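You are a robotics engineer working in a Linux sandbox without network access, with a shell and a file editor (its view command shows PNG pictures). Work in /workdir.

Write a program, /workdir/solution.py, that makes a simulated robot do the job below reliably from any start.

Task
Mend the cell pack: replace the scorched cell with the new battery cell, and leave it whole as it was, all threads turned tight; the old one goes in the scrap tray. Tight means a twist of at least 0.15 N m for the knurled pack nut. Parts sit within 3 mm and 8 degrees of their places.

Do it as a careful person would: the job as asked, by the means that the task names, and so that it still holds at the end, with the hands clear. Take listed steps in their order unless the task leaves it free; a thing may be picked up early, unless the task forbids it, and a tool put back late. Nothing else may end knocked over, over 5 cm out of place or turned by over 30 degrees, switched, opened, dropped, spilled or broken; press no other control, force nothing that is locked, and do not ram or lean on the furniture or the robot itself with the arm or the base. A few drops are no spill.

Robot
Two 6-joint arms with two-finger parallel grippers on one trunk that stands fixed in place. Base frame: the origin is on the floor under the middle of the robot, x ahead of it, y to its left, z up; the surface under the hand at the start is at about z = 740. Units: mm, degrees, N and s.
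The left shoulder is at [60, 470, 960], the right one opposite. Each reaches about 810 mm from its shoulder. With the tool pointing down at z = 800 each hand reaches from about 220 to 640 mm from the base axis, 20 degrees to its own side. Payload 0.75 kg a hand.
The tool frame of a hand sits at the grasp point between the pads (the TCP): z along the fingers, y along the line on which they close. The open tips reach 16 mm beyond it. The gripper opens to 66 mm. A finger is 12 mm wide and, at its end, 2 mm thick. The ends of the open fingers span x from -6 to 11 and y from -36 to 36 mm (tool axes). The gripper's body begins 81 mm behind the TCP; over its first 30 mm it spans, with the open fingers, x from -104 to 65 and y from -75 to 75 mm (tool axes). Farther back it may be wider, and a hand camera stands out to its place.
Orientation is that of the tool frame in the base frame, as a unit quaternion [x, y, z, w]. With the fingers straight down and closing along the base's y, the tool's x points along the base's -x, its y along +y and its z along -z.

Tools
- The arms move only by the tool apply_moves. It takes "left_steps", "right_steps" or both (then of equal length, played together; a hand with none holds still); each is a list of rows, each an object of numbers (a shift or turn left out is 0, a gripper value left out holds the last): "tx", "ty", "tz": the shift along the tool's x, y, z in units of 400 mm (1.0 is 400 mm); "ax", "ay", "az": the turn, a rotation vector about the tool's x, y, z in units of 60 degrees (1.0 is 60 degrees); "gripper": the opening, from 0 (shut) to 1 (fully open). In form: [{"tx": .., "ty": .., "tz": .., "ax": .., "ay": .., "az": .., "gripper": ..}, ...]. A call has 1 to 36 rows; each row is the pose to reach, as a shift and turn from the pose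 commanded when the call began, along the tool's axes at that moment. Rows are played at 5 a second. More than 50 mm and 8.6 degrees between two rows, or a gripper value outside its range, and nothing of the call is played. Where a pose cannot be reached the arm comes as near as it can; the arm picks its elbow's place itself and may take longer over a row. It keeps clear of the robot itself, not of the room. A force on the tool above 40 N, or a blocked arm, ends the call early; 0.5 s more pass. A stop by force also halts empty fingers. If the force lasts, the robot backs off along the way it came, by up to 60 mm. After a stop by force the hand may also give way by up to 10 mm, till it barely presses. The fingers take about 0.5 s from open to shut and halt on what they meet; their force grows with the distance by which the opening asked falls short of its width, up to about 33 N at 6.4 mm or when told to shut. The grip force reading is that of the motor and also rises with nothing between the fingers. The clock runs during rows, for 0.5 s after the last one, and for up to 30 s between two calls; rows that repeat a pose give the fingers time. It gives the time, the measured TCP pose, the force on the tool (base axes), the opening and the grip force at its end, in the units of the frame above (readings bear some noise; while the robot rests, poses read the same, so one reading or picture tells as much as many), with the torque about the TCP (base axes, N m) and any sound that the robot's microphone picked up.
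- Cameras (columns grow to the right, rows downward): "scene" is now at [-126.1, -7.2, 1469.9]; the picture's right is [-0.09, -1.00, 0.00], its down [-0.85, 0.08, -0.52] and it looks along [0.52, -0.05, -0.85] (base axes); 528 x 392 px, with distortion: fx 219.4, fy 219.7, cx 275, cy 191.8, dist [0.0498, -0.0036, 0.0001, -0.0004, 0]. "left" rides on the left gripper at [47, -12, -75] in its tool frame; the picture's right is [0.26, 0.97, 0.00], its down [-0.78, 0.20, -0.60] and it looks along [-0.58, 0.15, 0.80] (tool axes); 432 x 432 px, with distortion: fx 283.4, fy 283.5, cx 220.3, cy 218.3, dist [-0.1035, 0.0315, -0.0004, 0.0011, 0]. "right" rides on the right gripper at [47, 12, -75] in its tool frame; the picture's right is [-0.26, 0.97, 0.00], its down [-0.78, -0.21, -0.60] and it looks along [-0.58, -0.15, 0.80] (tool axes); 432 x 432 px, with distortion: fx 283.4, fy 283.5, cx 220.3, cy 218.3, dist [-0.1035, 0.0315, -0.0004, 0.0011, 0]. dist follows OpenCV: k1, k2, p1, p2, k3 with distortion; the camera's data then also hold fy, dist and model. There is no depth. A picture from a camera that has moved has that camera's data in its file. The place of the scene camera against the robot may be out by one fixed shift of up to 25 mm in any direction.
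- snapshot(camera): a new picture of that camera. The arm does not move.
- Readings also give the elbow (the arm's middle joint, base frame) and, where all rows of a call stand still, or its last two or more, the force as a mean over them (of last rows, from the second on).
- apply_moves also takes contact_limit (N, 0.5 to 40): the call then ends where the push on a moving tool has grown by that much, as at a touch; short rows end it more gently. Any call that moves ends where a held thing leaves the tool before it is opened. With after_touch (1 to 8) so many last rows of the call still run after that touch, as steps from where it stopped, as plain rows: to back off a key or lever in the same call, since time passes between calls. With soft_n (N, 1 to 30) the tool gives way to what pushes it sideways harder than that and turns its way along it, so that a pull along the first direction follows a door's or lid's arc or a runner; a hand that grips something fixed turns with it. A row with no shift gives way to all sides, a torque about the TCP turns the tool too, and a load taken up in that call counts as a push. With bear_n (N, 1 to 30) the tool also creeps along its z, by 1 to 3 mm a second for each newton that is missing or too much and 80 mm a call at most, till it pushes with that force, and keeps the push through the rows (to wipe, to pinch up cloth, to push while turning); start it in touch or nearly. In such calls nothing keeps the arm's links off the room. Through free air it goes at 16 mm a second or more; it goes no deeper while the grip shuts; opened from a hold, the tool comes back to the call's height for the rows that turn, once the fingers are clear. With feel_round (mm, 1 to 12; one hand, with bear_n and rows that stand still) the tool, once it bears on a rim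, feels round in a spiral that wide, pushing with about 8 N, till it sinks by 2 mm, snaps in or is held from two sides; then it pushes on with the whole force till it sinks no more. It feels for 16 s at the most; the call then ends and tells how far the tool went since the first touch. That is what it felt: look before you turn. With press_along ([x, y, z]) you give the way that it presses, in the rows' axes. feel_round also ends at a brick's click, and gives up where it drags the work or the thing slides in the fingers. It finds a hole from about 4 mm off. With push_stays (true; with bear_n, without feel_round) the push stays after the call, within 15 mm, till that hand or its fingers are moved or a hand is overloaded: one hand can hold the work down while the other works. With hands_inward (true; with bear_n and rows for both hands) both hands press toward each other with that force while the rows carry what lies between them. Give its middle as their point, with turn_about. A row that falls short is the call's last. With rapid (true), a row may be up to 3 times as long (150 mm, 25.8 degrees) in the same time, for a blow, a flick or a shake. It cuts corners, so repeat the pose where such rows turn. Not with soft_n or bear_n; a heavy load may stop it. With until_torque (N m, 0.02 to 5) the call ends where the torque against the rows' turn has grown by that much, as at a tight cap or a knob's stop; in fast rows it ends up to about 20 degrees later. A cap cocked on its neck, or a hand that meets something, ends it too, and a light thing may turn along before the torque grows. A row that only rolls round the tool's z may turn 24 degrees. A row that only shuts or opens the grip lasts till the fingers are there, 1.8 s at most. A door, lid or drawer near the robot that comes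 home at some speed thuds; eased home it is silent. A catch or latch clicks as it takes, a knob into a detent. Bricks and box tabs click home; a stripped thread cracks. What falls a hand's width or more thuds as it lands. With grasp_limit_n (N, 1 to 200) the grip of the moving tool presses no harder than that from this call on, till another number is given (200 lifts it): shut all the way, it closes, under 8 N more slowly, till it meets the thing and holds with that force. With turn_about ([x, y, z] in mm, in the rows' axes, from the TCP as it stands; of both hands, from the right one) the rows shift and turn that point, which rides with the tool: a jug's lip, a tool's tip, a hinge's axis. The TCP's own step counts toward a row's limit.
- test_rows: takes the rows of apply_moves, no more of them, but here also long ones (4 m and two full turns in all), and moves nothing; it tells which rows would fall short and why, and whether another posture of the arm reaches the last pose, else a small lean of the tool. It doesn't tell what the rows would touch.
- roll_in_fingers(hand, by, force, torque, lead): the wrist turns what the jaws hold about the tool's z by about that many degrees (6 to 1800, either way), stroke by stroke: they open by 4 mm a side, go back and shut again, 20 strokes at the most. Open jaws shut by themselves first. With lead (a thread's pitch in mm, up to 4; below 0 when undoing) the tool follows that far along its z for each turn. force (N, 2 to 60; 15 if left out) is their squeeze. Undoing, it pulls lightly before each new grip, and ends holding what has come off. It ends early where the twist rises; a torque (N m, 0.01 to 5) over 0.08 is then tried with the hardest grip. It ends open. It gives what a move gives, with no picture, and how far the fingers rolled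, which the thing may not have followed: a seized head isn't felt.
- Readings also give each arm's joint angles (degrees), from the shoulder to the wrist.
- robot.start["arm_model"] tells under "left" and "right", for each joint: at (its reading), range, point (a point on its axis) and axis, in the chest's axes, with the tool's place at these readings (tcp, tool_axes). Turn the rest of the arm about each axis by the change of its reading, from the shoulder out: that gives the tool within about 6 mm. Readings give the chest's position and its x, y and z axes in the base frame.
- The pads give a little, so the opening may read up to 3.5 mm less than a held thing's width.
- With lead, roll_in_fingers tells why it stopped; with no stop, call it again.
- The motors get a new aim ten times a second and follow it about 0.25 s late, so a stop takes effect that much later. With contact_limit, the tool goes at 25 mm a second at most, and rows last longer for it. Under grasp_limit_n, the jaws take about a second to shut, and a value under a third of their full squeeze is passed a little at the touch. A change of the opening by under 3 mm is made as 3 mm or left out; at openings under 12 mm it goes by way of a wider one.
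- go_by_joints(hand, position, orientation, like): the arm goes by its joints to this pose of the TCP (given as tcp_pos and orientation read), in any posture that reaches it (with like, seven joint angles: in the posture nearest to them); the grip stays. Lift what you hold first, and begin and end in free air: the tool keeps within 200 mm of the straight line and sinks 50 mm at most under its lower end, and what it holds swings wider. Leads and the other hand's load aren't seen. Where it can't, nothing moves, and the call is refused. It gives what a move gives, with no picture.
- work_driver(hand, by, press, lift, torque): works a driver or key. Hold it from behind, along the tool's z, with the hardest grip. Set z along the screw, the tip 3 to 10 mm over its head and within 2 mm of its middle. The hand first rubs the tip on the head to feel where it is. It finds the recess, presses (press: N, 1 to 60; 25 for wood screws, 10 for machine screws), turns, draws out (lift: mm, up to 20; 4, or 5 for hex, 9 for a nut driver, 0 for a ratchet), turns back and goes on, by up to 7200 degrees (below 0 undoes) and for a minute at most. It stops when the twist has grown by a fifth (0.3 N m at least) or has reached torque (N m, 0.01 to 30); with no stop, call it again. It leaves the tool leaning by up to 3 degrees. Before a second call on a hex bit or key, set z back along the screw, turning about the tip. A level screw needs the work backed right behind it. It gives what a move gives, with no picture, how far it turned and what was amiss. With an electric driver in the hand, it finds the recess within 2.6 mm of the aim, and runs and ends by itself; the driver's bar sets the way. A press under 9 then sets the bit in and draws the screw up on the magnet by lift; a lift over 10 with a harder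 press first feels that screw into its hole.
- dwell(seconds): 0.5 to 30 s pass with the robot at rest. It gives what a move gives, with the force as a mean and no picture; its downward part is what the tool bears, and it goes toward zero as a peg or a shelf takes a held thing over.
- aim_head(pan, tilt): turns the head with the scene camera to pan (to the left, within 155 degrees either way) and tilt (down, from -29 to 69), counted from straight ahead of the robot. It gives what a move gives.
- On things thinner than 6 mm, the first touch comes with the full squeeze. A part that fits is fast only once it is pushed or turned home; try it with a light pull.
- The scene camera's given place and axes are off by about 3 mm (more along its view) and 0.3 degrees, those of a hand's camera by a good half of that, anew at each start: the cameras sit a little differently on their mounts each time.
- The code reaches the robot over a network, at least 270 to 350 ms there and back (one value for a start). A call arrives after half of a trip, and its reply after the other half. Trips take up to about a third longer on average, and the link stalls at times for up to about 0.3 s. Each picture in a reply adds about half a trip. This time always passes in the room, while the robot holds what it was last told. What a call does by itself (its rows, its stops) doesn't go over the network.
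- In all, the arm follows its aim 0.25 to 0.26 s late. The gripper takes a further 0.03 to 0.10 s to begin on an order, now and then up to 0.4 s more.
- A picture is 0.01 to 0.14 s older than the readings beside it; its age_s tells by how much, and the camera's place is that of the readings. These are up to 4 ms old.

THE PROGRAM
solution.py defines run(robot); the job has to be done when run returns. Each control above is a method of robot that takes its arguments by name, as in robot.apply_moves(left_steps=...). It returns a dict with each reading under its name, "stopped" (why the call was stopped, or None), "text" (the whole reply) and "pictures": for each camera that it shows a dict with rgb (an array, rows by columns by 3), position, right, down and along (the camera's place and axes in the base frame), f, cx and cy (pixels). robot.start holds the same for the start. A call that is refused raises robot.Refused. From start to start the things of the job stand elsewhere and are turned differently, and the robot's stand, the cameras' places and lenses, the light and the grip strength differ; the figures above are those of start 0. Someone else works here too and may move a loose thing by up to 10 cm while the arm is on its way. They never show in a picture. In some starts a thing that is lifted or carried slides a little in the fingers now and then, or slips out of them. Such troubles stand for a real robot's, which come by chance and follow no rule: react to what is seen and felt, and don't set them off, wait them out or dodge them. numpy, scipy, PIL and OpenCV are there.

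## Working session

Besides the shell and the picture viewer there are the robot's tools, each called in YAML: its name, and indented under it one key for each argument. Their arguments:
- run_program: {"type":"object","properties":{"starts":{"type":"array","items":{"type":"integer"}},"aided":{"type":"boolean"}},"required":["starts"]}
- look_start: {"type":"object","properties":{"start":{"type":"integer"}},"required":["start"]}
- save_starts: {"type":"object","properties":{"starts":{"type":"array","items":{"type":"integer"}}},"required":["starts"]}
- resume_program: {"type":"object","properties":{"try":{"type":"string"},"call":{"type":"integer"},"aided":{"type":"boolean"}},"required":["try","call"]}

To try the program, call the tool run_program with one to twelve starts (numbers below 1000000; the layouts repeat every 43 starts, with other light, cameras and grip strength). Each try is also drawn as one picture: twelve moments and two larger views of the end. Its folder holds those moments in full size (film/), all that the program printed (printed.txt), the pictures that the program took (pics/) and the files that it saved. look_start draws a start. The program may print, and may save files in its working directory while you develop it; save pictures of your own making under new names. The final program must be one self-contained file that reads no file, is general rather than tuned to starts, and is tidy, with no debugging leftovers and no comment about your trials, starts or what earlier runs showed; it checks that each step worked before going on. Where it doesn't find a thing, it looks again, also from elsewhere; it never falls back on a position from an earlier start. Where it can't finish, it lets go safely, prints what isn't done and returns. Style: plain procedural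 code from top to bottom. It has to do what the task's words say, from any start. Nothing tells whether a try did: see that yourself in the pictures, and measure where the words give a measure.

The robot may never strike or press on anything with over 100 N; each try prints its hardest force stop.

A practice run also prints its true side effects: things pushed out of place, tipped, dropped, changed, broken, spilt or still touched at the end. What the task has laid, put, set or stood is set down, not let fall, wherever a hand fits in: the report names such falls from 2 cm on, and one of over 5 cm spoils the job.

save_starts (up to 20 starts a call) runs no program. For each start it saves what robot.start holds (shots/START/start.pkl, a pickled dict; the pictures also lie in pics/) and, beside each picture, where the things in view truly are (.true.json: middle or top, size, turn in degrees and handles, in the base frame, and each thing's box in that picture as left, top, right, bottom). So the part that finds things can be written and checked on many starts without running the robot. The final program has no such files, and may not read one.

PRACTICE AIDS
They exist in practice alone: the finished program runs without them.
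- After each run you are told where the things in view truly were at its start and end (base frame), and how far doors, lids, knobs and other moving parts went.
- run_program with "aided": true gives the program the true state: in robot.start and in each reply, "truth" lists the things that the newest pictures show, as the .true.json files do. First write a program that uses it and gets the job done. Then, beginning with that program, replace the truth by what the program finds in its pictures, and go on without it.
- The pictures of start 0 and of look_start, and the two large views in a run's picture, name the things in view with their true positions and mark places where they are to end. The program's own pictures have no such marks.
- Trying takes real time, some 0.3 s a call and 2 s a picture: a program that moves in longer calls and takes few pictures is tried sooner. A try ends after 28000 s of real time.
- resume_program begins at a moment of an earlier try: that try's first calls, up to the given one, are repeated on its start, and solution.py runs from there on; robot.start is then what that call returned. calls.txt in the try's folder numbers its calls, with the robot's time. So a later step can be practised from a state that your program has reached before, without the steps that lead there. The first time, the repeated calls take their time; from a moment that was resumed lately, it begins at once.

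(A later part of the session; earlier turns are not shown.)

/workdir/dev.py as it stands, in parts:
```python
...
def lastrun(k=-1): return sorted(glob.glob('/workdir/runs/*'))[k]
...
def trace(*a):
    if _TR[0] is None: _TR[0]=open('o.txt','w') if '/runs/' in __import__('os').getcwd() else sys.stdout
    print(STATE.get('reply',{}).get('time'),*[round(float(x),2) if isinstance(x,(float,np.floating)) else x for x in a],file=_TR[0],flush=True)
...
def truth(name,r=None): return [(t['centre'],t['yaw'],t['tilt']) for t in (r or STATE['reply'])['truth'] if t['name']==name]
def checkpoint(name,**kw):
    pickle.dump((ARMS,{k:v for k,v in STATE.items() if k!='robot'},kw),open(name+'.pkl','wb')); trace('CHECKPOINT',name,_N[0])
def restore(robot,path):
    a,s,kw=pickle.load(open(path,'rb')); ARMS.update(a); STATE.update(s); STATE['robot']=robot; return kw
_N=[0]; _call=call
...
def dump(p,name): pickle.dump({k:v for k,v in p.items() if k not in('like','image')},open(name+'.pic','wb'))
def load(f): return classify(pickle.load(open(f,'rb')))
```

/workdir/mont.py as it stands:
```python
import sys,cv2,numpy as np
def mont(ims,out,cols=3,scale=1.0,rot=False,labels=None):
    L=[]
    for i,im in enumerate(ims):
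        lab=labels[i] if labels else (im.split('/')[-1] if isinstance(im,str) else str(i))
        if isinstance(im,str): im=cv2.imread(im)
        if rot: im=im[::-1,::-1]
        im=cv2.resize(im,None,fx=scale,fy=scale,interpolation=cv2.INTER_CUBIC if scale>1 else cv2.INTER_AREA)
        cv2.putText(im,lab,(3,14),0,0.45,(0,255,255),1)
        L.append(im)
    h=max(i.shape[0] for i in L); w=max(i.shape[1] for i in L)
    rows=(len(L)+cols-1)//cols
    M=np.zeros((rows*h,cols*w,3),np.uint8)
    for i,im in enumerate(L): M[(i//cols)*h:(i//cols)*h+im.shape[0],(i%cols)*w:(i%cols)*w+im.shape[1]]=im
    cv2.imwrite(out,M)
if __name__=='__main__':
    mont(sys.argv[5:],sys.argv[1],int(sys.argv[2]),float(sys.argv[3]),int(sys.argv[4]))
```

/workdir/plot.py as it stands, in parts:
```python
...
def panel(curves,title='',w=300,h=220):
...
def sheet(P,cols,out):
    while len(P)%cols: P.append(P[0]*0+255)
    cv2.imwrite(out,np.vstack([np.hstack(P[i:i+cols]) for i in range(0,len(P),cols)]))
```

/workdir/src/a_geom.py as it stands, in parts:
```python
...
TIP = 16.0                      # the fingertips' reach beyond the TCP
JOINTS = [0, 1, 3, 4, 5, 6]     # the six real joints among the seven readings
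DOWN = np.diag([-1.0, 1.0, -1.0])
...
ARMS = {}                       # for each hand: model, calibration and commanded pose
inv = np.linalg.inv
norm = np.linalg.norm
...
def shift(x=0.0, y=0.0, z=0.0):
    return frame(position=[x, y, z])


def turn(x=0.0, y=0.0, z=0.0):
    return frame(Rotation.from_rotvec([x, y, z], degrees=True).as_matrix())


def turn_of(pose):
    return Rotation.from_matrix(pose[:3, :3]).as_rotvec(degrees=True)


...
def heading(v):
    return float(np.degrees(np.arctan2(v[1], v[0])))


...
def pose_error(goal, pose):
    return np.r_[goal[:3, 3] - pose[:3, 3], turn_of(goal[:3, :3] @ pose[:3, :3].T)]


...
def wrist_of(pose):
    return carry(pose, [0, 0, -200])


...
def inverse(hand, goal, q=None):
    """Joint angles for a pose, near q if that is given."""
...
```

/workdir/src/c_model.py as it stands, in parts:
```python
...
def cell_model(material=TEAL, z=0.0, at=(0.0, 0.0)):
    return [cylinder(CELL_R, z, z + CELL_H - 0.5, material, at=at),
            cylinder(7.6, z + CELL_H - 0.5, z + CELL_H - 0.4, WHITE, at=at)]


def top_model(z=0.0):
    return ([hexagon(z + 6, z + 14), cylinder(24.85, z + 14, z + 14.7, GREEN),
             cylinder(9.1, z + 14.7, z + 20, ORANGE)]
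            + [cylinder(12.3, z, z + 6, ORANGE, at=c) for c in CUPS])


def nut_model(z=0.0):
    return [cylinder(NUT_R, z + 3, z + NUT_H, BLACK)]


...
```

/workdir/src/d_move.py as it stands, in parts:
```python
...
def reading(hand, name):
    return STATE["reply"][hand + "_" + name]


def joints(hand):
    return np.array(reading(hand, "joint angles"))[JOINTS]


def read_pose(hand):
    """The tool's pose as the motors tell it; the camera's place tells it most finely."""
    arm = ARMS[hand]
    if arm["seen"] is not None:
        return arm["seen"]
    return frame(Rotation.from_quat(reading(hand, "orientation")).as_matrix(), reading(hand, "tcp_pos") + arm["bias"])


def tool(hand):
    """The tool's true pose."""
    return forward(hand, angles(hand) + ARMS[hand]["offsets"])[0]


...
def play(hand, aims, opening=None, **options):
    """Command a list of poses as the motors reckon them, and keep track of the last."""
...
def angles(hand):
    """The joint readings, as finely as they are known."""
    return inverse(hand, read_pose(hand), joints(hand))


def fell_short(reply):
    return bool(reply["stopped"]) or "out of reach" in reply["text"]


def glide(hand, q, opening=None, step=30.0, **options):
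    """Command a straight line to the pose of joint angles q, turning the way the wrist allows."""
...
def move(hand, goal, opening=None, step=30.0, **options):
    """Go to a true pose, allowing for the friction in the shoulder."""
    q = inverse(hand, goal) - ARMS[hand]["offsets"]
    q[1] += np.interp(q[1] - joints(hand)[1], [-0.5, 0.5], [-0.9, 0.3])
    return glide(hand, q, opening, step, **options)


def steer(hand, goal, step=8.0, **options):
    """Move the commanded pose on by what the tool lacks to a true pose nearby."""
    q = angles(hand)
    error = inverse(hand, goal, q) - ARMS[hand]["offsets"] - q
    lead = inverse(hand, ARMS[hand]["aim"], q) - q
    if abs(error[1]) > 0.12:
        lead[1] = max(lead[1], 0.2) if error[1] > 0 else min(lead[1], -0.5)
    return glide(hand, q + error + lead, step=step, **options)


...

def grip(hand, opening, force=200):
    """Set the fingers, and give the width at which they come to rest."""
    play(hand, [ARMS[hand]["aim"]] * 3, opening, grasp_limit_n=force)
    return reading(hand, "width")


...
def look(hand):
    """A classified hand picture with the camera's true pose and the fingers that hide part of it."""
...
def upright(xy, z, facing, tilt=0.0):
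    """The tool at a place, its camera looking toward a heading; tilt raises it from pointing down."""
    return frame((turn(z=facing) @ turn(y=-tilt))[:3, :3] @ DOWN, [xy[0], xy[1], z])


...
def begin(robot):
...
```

View /workdir/pics/p.png

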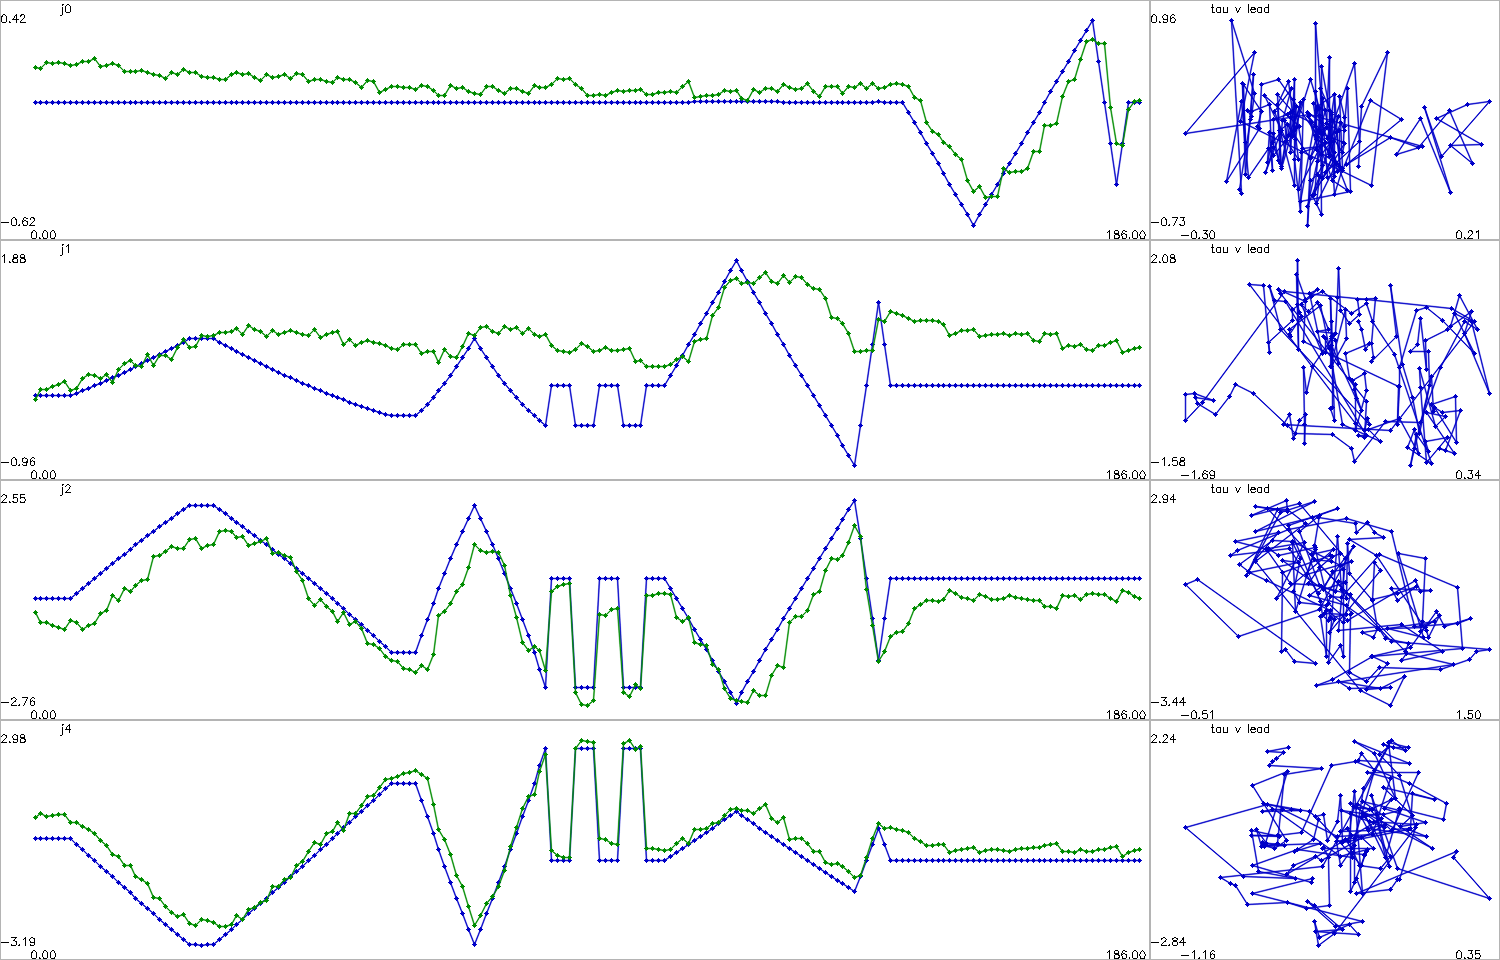

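```bash
cd /workdir && cat > x.py <<'E'
exec(open('dev.py').read()); from plot import *
L=pickle.load(open(lastrun()+'/hys.pkl','rb')); t,qc,q,tau,pc,p,F=[np.array(x) for x in zip(*L)]; n=range(len(t))
R=turn(z=heading(pc[0]-[60,470,0]))[:3,:3]; o=pc[0].copy(); pc=(pc-o)@R; p=(p-o)@R; F=F@R
P=[]
for j in range(3):
    P.append(panel([(n,pc[:,j]),(n,p[:,j]),(n,F[:,j]/(3 if j==0 else 1))],'rtz'[j],1500,330))
sheet(P,1,'pics/p.png')
E
python3 x.py
```

```text
(no output)
```

View /workdir/pics/p.png

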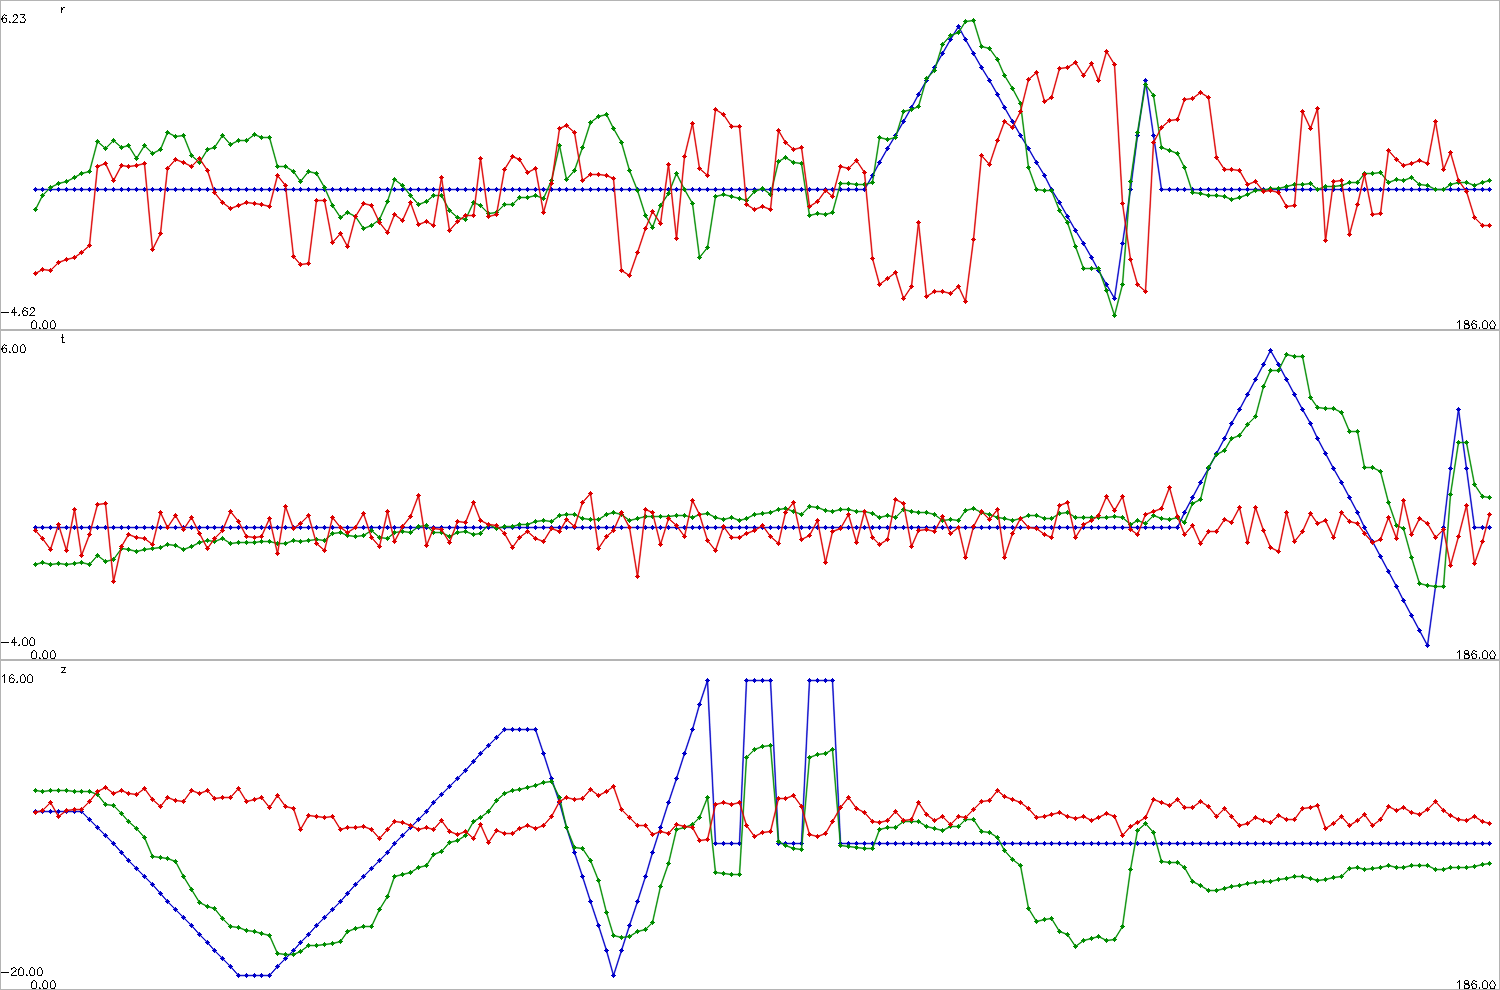

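```bash
cd /workdir && python3 - <<'E'
s=open('src/d_move.py').read()
a=s.index('def steer('); b=s.index('def grip(')
s=s[:a]+'''def lack(hand, goal, depth=TIP):
    """What a point on the tool's axis lacks to its goal: shifts and turns in the tool's axes."""
    error = inv(tool(hand) @ shift(z=depth)) @ goal @ shift(z=depth)
    return np.r_[error[:3, 3] @ error[:3, :3], turn_of(error)]


def steer(hand, goal, depth=TIP, advance=0.0, **options):
    """Swivel the wrist to bring a point of the tool onto the goal's axis, and advance along it.

    The wrist makes the fine moves because the shoulder and the elbow stick and slip.
    """
    error = lack(hand, goal, depth)
    swivel = np.degrees(0.8 * np.array([-error[1], error[0]]) / (WRIST + depth))
    roll = error[5] * (abs(error[5]) > 0.4)
    count = int(max(abs(advance) / 4, abs(roll) / 6)) + 1
    aims = [ARMS[hand]["aim"] @ shift(z=advance * t - WRIST) @ turn(*swivel * t, roll * t) @ shift(z=WRIST)
            for t in np.arange(1, count + 1) / count]
    return not fell_short(play(hand, aims, **options))


def settle(hand, goal, near=1.0, along=3.0, depth=TIP):
    """Go to a true pose in free air and correct the soft joints' lag."""
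    if not move(hand, goal):
        return False
    for _ in range(14):
        error, wrist = lack(hand, goal, depth), lack(hand, goal, -WRIST)
        trace("settle", error, reading(hand, "wrist_force"))
        if norm(wrist[:2]) > 4 or abs(error[2]) > along + 3:
            q = angles(hand)
            change = inverse(hand, goal, q) - ARMS[hand]["offsets"] - q
            going = glide(hand, inverse(hand, ARMS[hand]["aim"], q) + change, step=8)
        elif norm(error[:2]) > near or abs(error[2]) > along or abs(error[5]) > 0.5 + near:
            going = steer(hand, goal, depth, error[2] * (abs(error[2]) > along))
        else:
            return True
        if not going or norm(reading(hand, "wrist_force") * np.array([0.6, 0.6, 1])) > 16:
            return False
    return norm(error[:2]) < near + 1


'''+s[b:]
s=s.replace('[-0.5, 0.5], [-0.9, 0.3])','[-0.5, 0.5], [-0.9, -0.1])')
open('src/d_move.py','w').write(s)
s=open('src/a_geom.py').read()
s=s.replace("JOINTS = ","WRIST = 200.0                   # from the wrist's centre to the TCP\nJOINTS = ").replace('[0, 0, -200]','[0, 0, -WRIST]')
open('src/a_geom.py','w').write(s)
E
cat > solution.py <<'E'
import sys; sys.path.insert(0,'/workdir')
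exec(open('/workdir/dev.py').read())
def run(robot):
    begin(robot); h='left'
    move('right',upright([300,-330],1050,0))
    for xy,z,f in (([440,50],870,-50),([300,260],870,40),([400,60],850,-100),([380,280],800,0),([420,70],800,-50),([330,70],870,60)):
        G=upright(xy,z,f); move(h,upright(xy,900,f)); trace('GOAL',xy,z); settle(h,shift(z=20)@G,.7)
        for k in range(25):
            e=lack(h,G); trace('  down',e,reading(h,'wrist_force'))
            if e[2]<0.7 and norm(e[:2])<.4: break
            steer(h,G,advance=np.clip(e[2]*.7,0,4) if e[2]>.7 else 0)
        for k in range(8):
            steer(h,G,advance=-4); trace('  up',lack(h,G),reading(h,'wrist_force'))
        move(h,upright(xy,900,f))
E
```

```text
(no output)
```

run_program:
  starts: [1]
  aided: true

```text
start 1: the program ran to its end; ended at 183 s after 139 calls; force stops 0; side effects: none; picture: runs/019_start1/film.png
truly, at the start (base frame, mm): cell pack base middle [332.0, -8.0, 787.0], turned -92.0 degrees; battery cell middle [339.0, -22.0, 780.0], turned -92.0 degrees; battery cell middle [338.0, 161.0, 772.0], turned -91.0 degrees; cell pack top middle [332.0, -8.0, 817.0], turned -92.0 degrees; knurled pack nut middle [332.0, -8.0, 834.0], turned -92.0 degrees; scorched cell middle [316.0, -8.0, 780.0], turned -92.0 degrees; scrap top [382.0, -201.0, 744.0], turned -50.0 degrees; scrap tray middle [382.0, -201.0, 757.0], turned -50.0 degrees; leaflet middle [626.0, -51.0, 873.0], turned -97.0 degrees
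truly, at the end (base frame, mm): cell pack base middle [332.0, -8.0, 787.0], turned -92.0 degrees; battery cell middle [338.0, 161.0, 772.0], turned -91.0 degrees; cell pack top middle [332.0, -8.0, 817.0], turned -92.0 degrees; knurled pack nut middle [332.0, -8.0, 834.0], turned -92.0 degrees; scorched cell middle [316.0, -8.0, 780.0], turned -92.0 degrees; scrap top [382.0, -201.0, 744.0], turned -50.0 degrees; scrap tray middle [382.0, -201.0, 757.0], turned -50.0 degrees; leaflet middle [626.0, -51.0, 873.0], turned -97.0 degrees
```

```bash
cd /workdir && cat > x.py <<'E'
exec(open('dev.py').read()); from plot import *
import re
P=[]
for blk in open(lastrun()+'/o.txt').read().split('GOAL')[1:]:
    rows=[[float(x) for x in re.findall(r'-?\d+\.?\d*',l)] for l in blk.split('\n') if re.search('settle|down|up',l) and '#' not in l]
    A=np.array(rows); n=range(len(A)); P.append(panel([(n,A[:,1]),(n,A[:,2]),(n,A[:,3]/5),(n,np.hypot(A[:,4],A[:,5])),(n,A[:,9]/2)],blk.split('\n')[0]+' settle %d down %d'%(blk.count('settle'),blk.count('down')),500,330))
sheet(P,3,'pics/p.png')
E
python3 x.py; grep '#' $(ls -d runs/*|tail -1)/o.txt | cut -c1-300
```

```text
(no output)
```

View /workdir/pics/p.png

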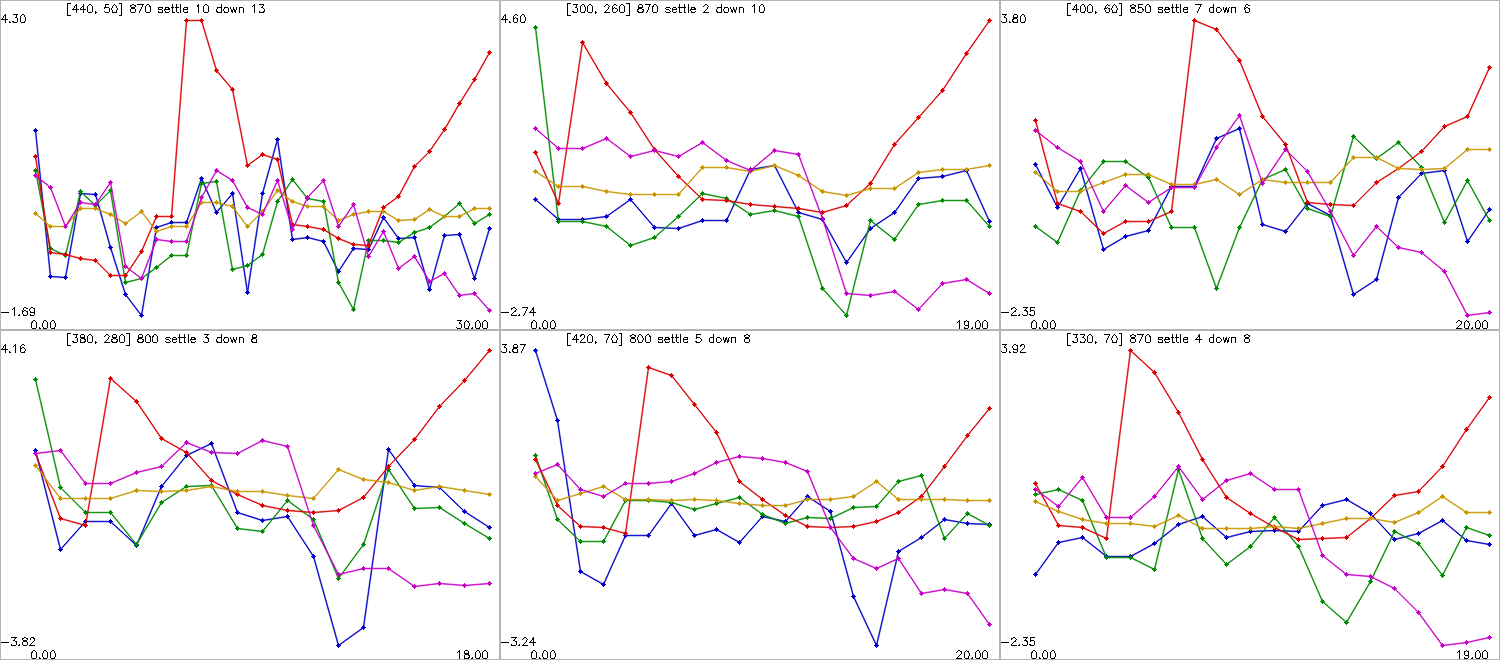

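```bash
cd /workdir && python3 - <<'E'
s=open('src/d_move.py').read()
b=s.index('def grip(')
s=s[:b]+'''def pushing(hand):
    """The force with which the tool presses along its axis, friction included."""
    return -float(read_pose(hand)[:3, 2] @ reading(hand, "wrist_force"))


def approach(hand, goal, near=0.7, depth=TIP, limit=8.0):
    """Advance along the goal's axis to the goal or to a touch; give the distance that is left."""
    for _ in range(30):
        error = lack(hand, goal, depth)
        trace("approach", error, pushing(hand))
        if pushing(hand) > limit or (error[2] < 0.8 and norm(error[:2]) < near):
            break
        if not steer(hand, goal, depth, np.interp(error[2], [0.7, 0.8, 6, 12, 40], [0, 0.8, 3.5, 5, 20])):
            break
    return lack(hand, goal, depth)[2]


def withdraw(hand, distance, step=5.0):
    """Draw back along the tool's axis, after taking up the slack of shoulder and elbow."""
    aim = ARMS[hand]["aim"]
    start = inverse(hand, aim, joints(hand))
    end = inverse(hand, aim @ shift(*(inv(read_pose(hand)) @ tool(hand))[:3, 2] * -distance), start)
    slack = np.array([0, 0.7, 0.5, 0, 0, 0])
    slack = np.clip(end - start, -slack, slack)
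    return glide(hand, start + slack) and glide(hand, end + slack, step=step)


def roll(hand, angle, advance=0.0, step=15.0, **options):
    """Turn the wrist about the tool's axis; a positive angle tightens."""
    count = int(abs(angle) / step) + 1
    aims = [ARMS[hand]["aim"] @ shift(z=advance * t) @ turn(z=angle * t) for t in np.arange(1, count + 1) / count]
    return play(hand, aims, **options)


'''+s[b:]
open('src/d_move.py','w').write(s)
E
cat > solution.py <<'E'
import sys; sys.path.insert(0,'/workdir')
exec(open('/workdir/dev.py').read())
BODY=BASE+top_model(TOP_Z)+[s for k,c in enumerate(CUPS) for s in cell_model(OTHER,8,c)]
def see(h,A,N):
    p=look(h); C=p['pose']; dump(p,'s%d'%_N[0])
    M,q,n=fit(p,BODY,inv(C)@A,p['fingers']+[(nut_model(),inv(C)@N)],pivot=80,reaches=(8,5,3,3)); A2=C@M
    K,q2,n2=fit(p,nut_model(),M@inv(A)@N,p['fingers']+[(BODY,M)],spread=(.03,.03,5,.03,.03,.01),reaches=(8,5,3,3))
    trace('see',q,n,'pack',pose_error(A2@shift(z=95),A0@shift(z=95)),'nut',q2,n2,(inv(M)@K)[:3,3],truth('knurled pack nut'))
    return A2,C@K
def run(robot):
    global A0
    k=restore(robot,'/workdir/runs/015_start1/held.pkl'); W,G,A=k['W'],k['G'],k['A']; h='left'; o='right'; A0=A
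    move(h,shift(z=30)@G); move(h,upright(G[:2,3],872,90)); N=A@shift(z=87)
    A,N=see(h,A,N)
    G=upright(N[:2,3],N[2,3]+20,90); settle(h,shift(z=18)@G,1.5); approach(h,G)
    checkpoint('held',W=W,G=G,H=k['H'],A=A,a=k['a'])
    for s in range(6):
        grip(h,0); trace('grip',reading(h,'width'),reading(h,'moment'),reading(h,'wrist_force'))
        for d in ([4]*6+[96] if s==0 else [120]):
            roll(h,-d); trace('turn',pose_error(tool(h),G),reading(h,'moment'),reading(h,'wrist_force'),reading(o,'moment'),reading(o,'wrist_force'))
        grip(h,36); roll(h,120,step=23); A,N=see(h,A,N)
        G=upright(N[:2,3],N[2,3]+20,90); approach(h,G)
    checkpoint('six',W=W,G=G,H=k['H'],A=A,a=k['a'],N=N)
E
```

```text
(no output)
```

resume_program:
  try: "015_start1"
  call: 91
  aided: true

```text
start 1: the program ran to its end; ended at 219 s after 68 calls; force stops 0; side effects: bp lid is still touched; picture: runs/020_start1/film.png
truly, at the start (base frame, mm): cell pack base middle [332.0, -8.0, 787.0], turned -92.0 degrees; battery cell middle [339.0, -22.0, 780.0], turned -92.0 degrees; battery cell middle [338.0, 161.0, 772.0], turned -91.0 degrees; cell pack top middle [332.0, -8.0, 817.0], turned -92.0 degrees; knurled pack nut middle [332.0, -8.0, 834.0], turned -92.0 degrees; scorched cell middle [316.0, -8.0, 780.0], turned -92.0 degrees; scrap top [382.0, -201.0, 744.0], turned -50.0 degrees; scrap tray middle [382.0, -201.0, 757.0], turned -50.0 degrees; leaflet middle [626.0, -51.0, 873.0], turned -97.0 degrees
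truly, at the end (base frame, mm): cell pack base middle [329.0, -9.0, 787.0], turned -91.0 degrees; battery cell middle [336.0, -22.0, 781.0], turned -92.0 degrees; battery cell middle [337.0, 5.0, 781.0], turned -93.0 degrees; battery cell middle [338.0, 161.0, 772.0], turned -91.0 degrees; cell pack top middle [329.0, -8.0, 817.0], turned -92.0 degrees; knurled pack nut middle [329.0, -8.0, 834.0], turned 163.0 degrees; scorched cell middle [313.0, -8.0, 781.0], turned -92.0 degrees; scrap tray middle [382.0, -201.0, 757.0], turned -50.0 degrees; leaflet middle [626.0, -51.0, 873.0], turned -97.0 degrees
```

```bash
cd /workdir && R=$(ls -d runs/*|tail -1); cat $R/o.txt | cut -c1-200; tail -1 $R/calls.txt; ls $R/pics | grep png
```

```text
119.5 see 0.87 191 pack [ 0.52 -0.96 -0.07  0.51  0.04  0.02] nut 0.57 32 [ 0.  0. 87.] [([330.0, -9.0, 834.0], -92.0, 0)]
121.3 settle [-1.7  -3.27  2.35 -0.1   0.57 -1.05] [-4.0, 6.3, 0.6]
122.3 settle [-1.31  1.37 -1.29 -0.41 -0.08 -0.29] [3.2, -4.5, 1.6]
123.4 settle [-0.67  0.7  -2.73 -0.16  0.01 -0.13] [2.6, -4.7, 1.4]
123.4 approach [-0.67  0.7  15.27 -0.16  0.01 -0.13] 1.53
124.7 approach [ 0.22  0.25 10.65 -0.08 -0.07 -0.17] 1.31
126.0 approach [ 0.65  0.03  6.97 -0.14 -0.32 -0.22] 1.41
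127.0 approach [ 0.59  0.33  5.07 -0.15 -0.16 -0.22] 1.64
128.1 approach [ 0.15  0.61  3.17 -0.14 -0.32 -0.15] 2.18
129.1 approach [-0.87 -1.23  0.78  0.35 -0.47 -0.23] 1.53
130.2 approach [-0.87 -1.23  0.38  0.35 -0.47 -0.24] 2.36
131.3 approach [-0.17  0.16 -1.15 -0.05 -0.4  -0.26] 1.63
131.3 CHECKPOINT held 14
133.0 grip 25.0 [-0.13, -0.06, -0.05] [-2.0, 5.2, 1.4]
134.1 turn [ 0.05 -0.07 -1.44 -0.34 -0.05  3.39] [0.12, 0.02, -0.05] [-0.5, 0.2, 2.6] [0.12, 0.02, 0.06] [0.2, -0.1, -0.9]
135.2 turn [ 0.05 -0.07 -1.44 -0.28 -0.05  7.2 ] [0.19, 0.02, -0.06] [0.7, -0.2, 5.1] [0.02, -0.04, 0.05] [1.2, -0.1, 0.2]
136.2 turn [ 0.06 -0.17 -1.54 -0.24 -0.04 11.59] [0.15, 0.01, -0.04] [-0.9, 1.4, 4.7] [0.0, -0.03, 0.06] [-0.2, 0.8, 1.2]
137.3 turn [ 0.05 -0.18 -1.53 -0.26 -0.11 15.35] [0.17, 0.03, -0.04] [0.3, 0.3, 4.9] [0.0, 0.05, 0.06] [0.5, -0.2, 1.0]
138.4 turn [ 0.05 -0.17 -1.54 -0.28 -0.01 19.27] [0.18, -0.02, -0.06] [-1.7, 1.1, 5.5] [0.0, 0.0, 0.07] [0.4, -1.2, -0.1]
139.4 turn [ 0.15 -0.18 -1.43 -0.3  -0.07 23.31] [0.18, -0.04, -0.06] [-0.6, 1.0, 4.8] [-0.05, 0.0, 0.06] [0.1, -0.6, 0.5]
140.7   # 22 apply_moves None ['left hand out of reach, approached as far as the arm can: row 1 (row 1: joint 6 at its end (1 is at the shoulder); short by 1.0 mm and 9.0 degrees)']
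140.7 turn [ 0.26 -0.27 -1.54 -0.26 -0.05 27.86] [0.26, 0.09, -0.11] [3.4, -5.0, 8.2] [0.11, 0.0, 0.05] [0.5, 0.0, -0.4]
144.4 see 0.81 146 pack [ 0.06 -0.88 -0.01 -0.27 -0.17 -0.19] nut 0.25 15 [-0.01  0.01 86.88] [([330.0, -9.0, 834.0], -64.0, 0)]
144.4 approach [  0.1    0.06  -2.83  -0.17  -0.36 -91.69] 0.1
146.8 grip 25.0 [-0.16, -0.12, 0.01] [-5.3, 7.1, 0.3]
149.5 turn [ 0.38  0.32 -2.79 -0.17  0.04 27.79] [0.23, 0.12, -0.05] [3.1, -5.7, 5.0] [-0.09, 0.01, 0.05] [1.1, -0.5, -0.1]
153.3 see 0.8 141 pack [-0.11 -0.54 -0.02 -0.16 -0.27 -0.09] nut 0.54 34 [-0.01  0.02 87.17] [([330.0, -9.0, 834.0], 56.0, 0)]
153.3 approach [  1.74  -0.55  -4.52   0.33  -0.04 -91.76] 0.49
158.0 approach [-0.26  0.07 -3.48  0.36 -0.46 -0.51] 1.01
159.7 grip 25.0 [0.31, 0.09, -0.04] [1.0, -1.1, 4.0]
161.2   # 33 apply_moves None ['left hand out of reach, approached as far as the arm can: row 3 (row 3: joint 6 at its end (1 is at the shoulder); short by 1.0 mm and 11.0 degrees)']
161.2 turn [ 0.77 -0.41 -3.71 -0.4   0.61 28.05] [0.21, 0.12, -0.05] [3.0, -7.4, 6.0] [0.12, -0.01, 0.07] [0.5, 0.5, -0.5]
165.0 see 0.8 143 pack [-0.06 -0.64  0.42 -0.14 -0.24 -0.09] nut 0.54 32 [-0.01  0.03 87.16] [([330.0, -9.0, 834.0], 84.0, 0)]
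165.0 approach [  0.75   0.32  -6.44  -0.    -0.82 -91.28] -0.77
169.7 approach [ 0.87 -0.33 -5.93  1.   -0.44 -0.34] 0.08
170.8 approach [ 0.87 -0.33 -6.03  1.   -0.44 -0.34] 0.29
171.9 approach [-1.06  0.43 -5.29  0.77 -0.86 -0.18] 1.39
173.0 approach [-0.3  -0.11 -5.52  0.92 -0.69 -0.18] 0.72
174.7 grip 24.6 [0.23, 0.19, 0.02] [3.3, -6.5, 3.4]
176.1   # 42 apply_moves None ['left hand out of reach, approached as far as the arm can: row 3 (row 3: joint 6 at its end (1 is at the shoulder); short by 2.0 mm and 11.0 degrees)']
176.1 turn [ 0.94 -0.19 -5.83 -0.64  1.18 28.62] [0.27, -0.09, -0.05] [3.0, -5.6, 4.2] [-0.07, -0.01, 0.03] [-0.6, -0.6, -0.5]
179.9 see 0.8 144 pack [-0.14 -0.65  0.13 -0.16 -0.19 -0.2 ] nut 0.46 26 [-0.01  0.03 87.37] [([330.0, -9.0, 834.0], 112.0, 0)]
179.9 approach [  0.87   1.69  -4.17   0.25  -1.53 -90.61] 0.97
184.6 approach [ 2.36  1.26 -6.89  1.25 -0.66 -0.35] 1.43
185.7 approach [ 1.56 -0.05 -6.96  1.65 -0.73 -0.33] 1.45
187.0 approach [ 0.04 -0.79 -6.88  1.74 -1.14 -0.17] 0.85
188.0 approach [-0.28 -1.24 -6.91  1.9  -1.29 -0.34] 0.82
189.2 approach [-0.34  0.71 -7.1   1.35 -1.38 -0.44] 0.96
190.3 approach [-0.22  0.18 -7.62  1.42 -1.32  0.13] -0.89
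192.0 grip 24.6 [0.11, 0.11, -0.03] [1.2, -1.7, 0.3]
193.5   # 53 apply_moves None ['left hand out of reach, approached as far as the arm can: row 3 (row 3: joint 6 at its end (1 is at the shoulder); short by 2.0 mm and 11.0 degrees)']
193.5 turn [ 0.77 -0.01 -7.48 -1.18  2.09 29.11] [-0.02, -0.18, -0.04] [0.8, -2.5, 3.1] [-0.14, 0.06, 0.02] [1.0, -0.5, -1.6]
197.2 see 0.74 127 pack [-0.61 -0.43  0.25 -0.49 -0.59 -0.93] nut 0.44 27 [-0.02  0.04 87.1 ] [([329.0, -9.0, 835.0], 140.0, 0)]
197.2 approach [ -0.14   1.18  -7.02   0.25  -2.71 -90.35] -0.7
201.9 approach [ 0.25  0.95 -8.36  1.75 -1.45 -0.28] 0.05
203.0 approach [ 0.58  0.83 -8.38  1.83 -1.37 -0.11] -0.44
204.1 approach [ 1.    0.49 -7.91  1.99 -1.36 -0.19] -0.96
205.2 approach [ 0.37 -0.12 -7.88  2.4  -1.59 -0.01] -0.17
206.9 grip 24.6 [-0.14, -0.07, 0.03] [-2.5, 4.9, 0.5]
208.3   # 62 apply_moves None ['left hand out of reach, approached as far as the arm can: row 3 (row 3: joint 6 at its end (1 is at the shoulder); short by 1.0 mm and 10.0 degrees)']
208.3 turn [ 0.45  0.   -7.79 -1.01  2.75 29.48] [0.24, -0.06, -0.06] [3.8, -7.5, 3.9] [-0.05, 0.05, 0.04] [-1.0, 0.4, 1.1]
212.0 see 0.84 150 pack [-0.85 -0.09  0.3  -0.71  0.32 -0.22] nut 0.48 29 [-0.03  0.05 86.58] [([329.0, -9.0, 835.0], 163.0, 0)]
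212.0 approach [ -0.41   1.13  -5.48   0.55  -3.46 -89.77] 0.71
216.5 approach [ 1.51  1.05 -7.2   2.56 -1.57 -0.33] -0.3
217.6 approach [ 0.9   0.59 -6.34  2.8  -1.66  0.08] -0.99
218.7 approach [-0.16 -0.58 -5.89  3.05 -1.89  0.09] 0.25
218.7 CHECKPOINT six 68
159 218.7 s apply_moves
114_left.png
119_left.png
143_left.png
149_left.png
156_left.png
167_left.png
179_left.png
189_left.png
```

```bash
cd /workdir && python3 - <<'E'
s=open('src/d_move.py').read()
s=s.replace('''    """Go to a true pose in free air and correct the soft joints' lag."""
    if not move(hand, goal):
        return False
''','''    """Go to a true pose in free air and correct the soft joints' lag."""
    if norm(lack(hand, goal)) > 12 and not move(hand, goal):
        return False
''')
open('src/d_move.py','w').write(s)
s=open('solution.py').read()
s=s.replace(',90)',',-25)').replace('approach(h,G)\n    checkpoint(\'six','settle(h,G,.8,2)\n    checkpoint(\'six').replace('([4]*6+[96] if s==0 else [120])','[120]').replace('range(6)','range(12)')
open('solution.py','w').write(s)
E
```

```text
(no output)
```

resume_program:
  try: "015_start1"
  call: 91
  aided: true

```text
start 1: the program ran to its end; ended at 264 s after 101 calls; force stops 0; side effects: bp lid is still touched; picture: runs/021_start1/film.png
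truly, at the start (base frame, mm): cell pack base middle [332.0, -8.0, 787.0], turned -92.0 degrees; battery cell middle [339.0, -22.0, 780.0], turned -92.0 degrees; battery cell middle [338.0, 161.0, 772.0], turned -91.0 degrees; cell pack top middle [332.0, -8.0, 817.0], turned -92.0 degrees; knurled pack nut middle [332.0, -8.0, 834.0], turned -92.0 degrees; scorched cell middle [316.0, -8.0, 780.0], turned -92.0 degrees; scrap top [382.0, -201.0, 744.0], turned -50.0 degrees; scrap tray middle [382.0, -201.0, 757.0], turned -50.0 degrees; leaflet middle [626.0, -51.0, 873.0], turned -97.0 degrees
truly, at the end (base frame, mm): cell pack base middle [329.0, -7.0, 787.0], turned -80.0 degrees; battery cell middle [338.0, -20.0, 781.0], turned -80.0 degrees; battery cell middle [335.0, 7.0, 781.0], turned -80.0 degrees; battery cell middle [338.0, 161.0, 772.0], turned -91.0 degrees; cell pack top middle [329.0, -7.0, 820.0], turned -92.0 degrees; knurled pack nut middle [329.0, -7.0, 837.0], turned -112.0 degrees; scorched cell middle [313.0, -9.0, 781.0], turned -83.0 degrees; scrap tray middle [382.0, -201.0, 757.0], turned -50.0 degrees; leaflet middle [626.0, -51.0, 873.0], turned -97.0 degrees
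```

```bash
cd /workdir && R=$(ls -d runs/*|tail -1); cat $R/o.txt | grep -v approach| cut -c1-150; tail -1 $R/calls.txt
```

```text
115.4 see 0.87 188 pack [-0.56 -1.44 -0.07  0.38 -0.09  0.14] nut 0.59 36 [-0.   -0.   86.89] [([330.0, -9.0, 834.0], -92.0, 0)]
115.4 settle [-4.42  1.95  4.26  0.61 -0.15 -1.49] [-3.7, 2.6, 0.7]
117.1 settle [ 0.41 -2.19  0.31  0.15 -0.35  0.4 ] [-5.8, 7.1, 0.2]
118.2 settle [ 1.78  0.6   0.5  -0.6  -0.08  0.18] [-5.1, 9.2, -1.0]
119.3 settle [ 1.74  0.71  0.4  -0.49 -0.1   0.07] [1.9, -3.5, 1.9]
120.4 settle [-0.61 -0.01  0.41 -0.27 -0.73  0.2 ] [-5.8, 9.7, -0.9]
127.5 CHECKPOINT held 13
129.1 grip 24.6 [-0.3, -0.06, 0.0] [-2.7, 2.8, 1.9]
131.8 turn [ -0.14   0.04   0.04   0.6    0.55 119.89] [0.04, 0.04, -0.04] [-1.7, 1.1, 3.1] [-0.06, 0.0, 0.04] [0.0, -0.7, 0.0]
135.6 see 0.82 149 pack [-0.37 -0.69  0.21  0.11  0.34  0.3 ] nut 0.43 25 [-0.    0.01 86.33] [([329.0, -9.0, 834.0], 27.0, 0)]
135.6 settle [-0.7   0.82 -1.18 -0.27 -0.62  0.32] [2.3, -3.6, 0.3]
137.3 settle [-0.93  0.88 -1.53 -0.27 -0.63  0.17] [-0.6, -0.1, 1.3]
138.4 settle [ 0.1  -0.42 -1.38 -0.   -0.45  0.06] [-2.4, 3.8, -0.8]
140.1 grip 24.6 [0.19, -0.08, 0.0] [1.8, -3.2, 3.1]
142.8 turn [  0.07   0.35  -1.45   0.45  -0.12 119.55] [-0.17, -0.08, -0.01] [1.4, -1.5, 2.1] [-0.07, -0.03, 0.03] [-0.3, -0.2, 0.4]
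146.5 see 0.74 135 pack [-0.35 -0.47  0.57 -0.02  0.19  0.59] nut 0.53 32 [-0.   -0.   86.77] [([329.0, -8.0, 834.0], 146.0, 0)]
146.5 settle [-0.76 -0.56 -3.59  0.17 -0.53 -0.04] [3.1, -5.0, 0.5]
148.3 settle [-0.91 -0.6  -3.88  0.11 -0.48  0.04] [1.3, -2.0, -0.7]
149.4 settle [-0.87 -0.49  0.18  0.29 -0.74 -0.03] [-2.6, 5.2, -1.4]
150.6 settle [ 0.79  0.02  1.34  0.25 -0.38 -0.03] [2.9, -4.2, 0.1]
152.3 grip 24.6 [0.17, 0.07, 0.01] [1.6, -4.1, 0.9]
154.9 turn [  0.46  -0.16   1.44   0.34   0.04 119.73] [-0.07, 0.03, -0.03] [0.4, -1.9, 3.4] [-0.12, -0.04, 0.02] [-0.2, -1.1, 0.1]
158.5 see 0.69 135 pack [-0.05 -0.4   0.69 -0.21  0.21  0.44] nut 0.2 12 [-0.    0.01 86.92] [([330.0, -9.0, 835.0], -95.0, 0)]
158.5 settle [ 1.08  0.8   2.77 -0.14 -0.09  0.2 ] [-4.7, 7.5, -0.4]
160.2 settle [ 0.74  0.63  1.96 -0.18 -0.18  0.19] [2.4, -2.5, 1.6]
161.2 settle [-0.39 -0.06  1.84  0.11 -0.47  0.2 ] [-4.5, 7.9, 0.1]
162.9 grip 24.2 [0.15, 0.14, -0.03] [0.2, -1.2, 3.2]
165.6 turn [ -0.23  -0.77   1.85   0.38   0.17 119.42] [0.0, 0.0, -0.07] [-2.0, 1.1, 2.5] [-0.11, -0.05, 0.0] [0.2, -0.5, -0.2]
169.4 see 0.67 126 pack [-0.77 -0.33  0.83  0.64 -1.12  0.85] nut 0.32 20 [-0.01 -0.   87.13] [([329.0, -8.0, 835.0], 22.0, 0)]
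169.4 settle [ 0.88 -0.57  1.8   0.22 -0.3   0.38] [-3.6, 6.7, -1.3]
171.2 settle [ 0.87  0.1   1.92  0.11 -0.47  0.21] [-3.4, 5.2, -0.3]
172.3 settle [ 0.21 -0.39  1.32  0.22 -0.49  0.2 ] [1.9, -3.8, 1.8]
174.1 grip 24.2 [-0.13, -0.16, -0.03] [-3.2, 3.9, -0.3]
176.7 turn [ -0.25  -0.13   1.27   0.91   0.03 119.27] [-0.04, -0.07, -0.05] [-0.7, 1.0, 2.0] [-0.11, -0.02, 0.05] [1.4, 0.9, -0.2]
180.5 see 0.69 131 pack [-1.45 -0.14  0.84  0.64 -1.27  0.89] nut 0.38 24 [-0.01 -0.02 87.2 ] [([329.0, -8.0, 835.0], 140.0, 0)]
180.5 settle [ 0.93  0.44  2.51  0.03 -0.7   0.26] [1.7, -2.4, 1.6]
182.2 settle [ 0.23 -0.31 -0.59  0.07 -0.7   0.19] [2.5, -4.4, 1.0]
183.9 grip 24.2 [-0.04, -0.18, 0.02] [-2.9, 3.6, 1.8]
186.6 turn [  0.21  -0.22  -0.4    1.02  -0.13 119.35] [-0.01, 0.03, -0.05] [4.4, -5.7, 3.8] [-0.11, 0.0, 0.01] [0.4, -1.1, 0.3]
190.3 see 0.67 124 pack [-1.35  0.04  1.27  0.66 -1.16  0.88] nut 0.3 18 [-0.01 -0.02 87.17] [([329.0, -8.0, 835.0], -102.0, 0)]
190.3 settle [-1.3  -0.2  -2.08  0.14 -1.05  0.23] [-0.1, 0.9, 0.8]
192.1 settle [-0.32  0.36 -0.55  0.02 -0.92  0.2 ] [-4.7, 8.1, -0.9]
193.8 grip 24.2 [-0.18, -0.03, 0.03] [-4.5, 6.3, 0.2]
196.4 turn [  0.49  -1.02  -0.12   0.91   0.03 119.43] [-0.08, -0.11, -0.05] [-0.6, 2.0, 1.7] [-0.14, -0.01, 0.03] [0.2, 0.3, 0.0]
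200.0 see 0.66 123 pack [-1.1  -0.05  1.49  0.47 -0.92  0.75] nut 0.31 18 [-0.02 -0.04 87.27] [([329.0, -8.0, 836.0], 15.0, 0)]
200.0 settle [-0.6   0.11 -1.11  0.22 -0.86  0.16] [-1.2, 1.6, -0.4]
202.4 grip 24.2 [0.05, 0.13, 0.0] [2.8, -3.8, 1.5]
205.1 turn [ -0.32  -0.83  -1.06   0.88  -0.09 119.42] [0.02, 0.12, -0.04] [2.9, -3.1, 3.3] [-0.13, 0.01, 0.02] [0.9, 0.0, 0.5]
208.8 see 0.68 126 pack [-1.5   0.24  1.68  1.02 -1.19  0.93] nut 0.26 16 [-0.02 -0.05 86.75] [([329.0, -7.0, 836.0], 134.0, 0)]
208.8 settle [ 0.82  1.03  1.12 -0.03 -0.79  0.13] [-4.3, 7.0, 0.5]
210.7 settle [ 0.98  0.12 -0.57  0.2  -0.61  0.08] [1.7, -1.0, 0.1]
211.7 settle [-1.3  -1.04 -3.01  0.46 -1.01  0.18] [3.5, -5.3, 0.7]
212.8 settle [-0.84 -0.5  -1.24  0.45 -1.12  0.09] [-3.7, 6.2, -0.7]
213.9 settle [-0.45 -0.45 -0.42  0.47 -1.01  0.1 ] [-1.9, 2.2, 0.3]
215.6 grip 24.2 [0.2, 0.04, -0.04] [-0.9, 1.7, 0.5]
218.3 turn [ -0.52  -0.55   0.18   1.25  -0.33 119.44] [-0.01, 0.0, -0.04] [-2.1, 3.8, -0.2] [-0.08, -0.01, -0.02] [0.3, 0.6, -0.6]
222.0 see 0.71 125 pack [-1.69  0.9   1.83  0.52 -1.22  0.9 ] nut 0.39 24 [-0.02 -0.06 87.27] [([328.0, -7.0, 836.0], -108.0, 0)]
222.0 settle [ 0.92  0.94  1.46  0.19 -0.94  0.16] [0.5, -1.2, -0.5]
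223.9 settle [-1.39 -1.48 -8.65  0.41 -0.66  0.01] [6.3, -10.8, -0.6]
225.2 settle [-0.57 -0.91 -1.68  0.06 -0.12  0.02] [6.1, -8.6, -1.9]
226.3 settle [-0.49 -0.81 -1.16  0.08 -0.01  0.02] [-0.2, 0.0, -2.7]
227.4 settle [ 1.6   1.12  1.69 -0.19  0.4   0.04] [-1.4, 2.0, -2.3]
228.5 settle [ 0.94  0.66  0.89 -0.19  0.4   0.02] [4.3, -9.0, 0.0]
229.6 settle [ 0.41  0.56  1.07 -0.22  0.29  0.14] [2.8, -3.3, -2.8]
231.3 grip 24.6 [-0.14, -0.15, 0.0] [2.4, -3.3, -0.3]
233.9 turn [  0.     0.53   2.24  -0.06   0.15 119.54] [-0.1, -0.07, -0.02] [-0.2, 1.1, 0.2] [-0.11, -0.04, 0.05] [1.0, -0.7, -0.8]
237.8 see 0.7 136 pack [-1.6   0.74  2.18  0.45 -0.68  0.62] nut 0.52 32 [-0.02 -0.05 86.66] [([328.0, -8.0, 836.0], 10.0, 0)]
237.8 settle [-0.32  0.19  3.33 -0.21  0.13  0.3 ] [1.1, -3.4, -1.7]
239.5 settle [-0.12  0.32  3.52 -0.35  0.2   0.26] [3.8, -5.9, 0.4]
240.6 settle [ 0.61  0.82  2.85 -0.42  0.45  0.25] [2.0, -4.1, 0.3]
241.7 settle [ 0.09  0.43 -0.62 -0.4   0.56  0.11] [2.5, -4.7, 1.4]
243.3 grip 24.6 [0.25, 0.17, 0.02] [4.6, -6.8, 5.1]
246.0 turn [ -0.4    0.11  -0.6   -0.76   0.19 119.33] [-0.05, -0.1, 0.01] [-2.3, 3.7, -0.4] [-0.08, 0.01, 0.05] [0.3, -0.2, -1.1]
249.7 see 0.65 125 pack [-1.4   0.76  2.57  0.23 -0.28  0.65] nut 0.47 28 [-0.02 -0.04 86.71] [([328.0, -7.0, 837.0], 129.0, 0)]
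249.7 settle [ 0.67  1.4   0.34 -0.4   0.75  0.12] [-3.1, 3.1, -0.4]
251.4 settle [-0.13  0.91  0.33 -0.18  0.51  0.01] [-2.5, 4.0, -0.6]
252.5 settle [-0.04  0.64  0.23 -0.17  0.51 -0.1 ] [0.2, 0.7, 0.6]
254.2 grip 24.6 [0.22, -0.06, -0.02] [1.6, -0.7, 2.7]
257.0 turn [ -0.61   0.52   0.54  -0.46  -0.32 119.11] [0.16, 0.15, -0.05] [-0.9, 0.5, 1.9] [-0.04, -0.02, 0.03] [0.6, 0.0, -0.6]
260.6 see 0.64 119 pack [-0.68  1.04  3.18 -0.59  1.05 -0.1 ] nut 0.52 32 [-0.02 -0.03 86.27] [([329.0, -7.0, 837.0], -112.0, 0)]
260.6 settle [-1.1  -0.06 -1.41  0.11  0.53  0.17] [0.0, 0.0, -0.9]
262.3 settle [-1.13 -0.1  -1.35  0.07  0.58 -0.01] [-0.8, 1.2, 0.8]
263.4 settle [-0.28  0.52 -0.16 -0.04  0.6  -0.11] [-4.2, 7.9, -1.1]
263.4 CHECKPOINT six 101
192 263.4 s apply_moves
```

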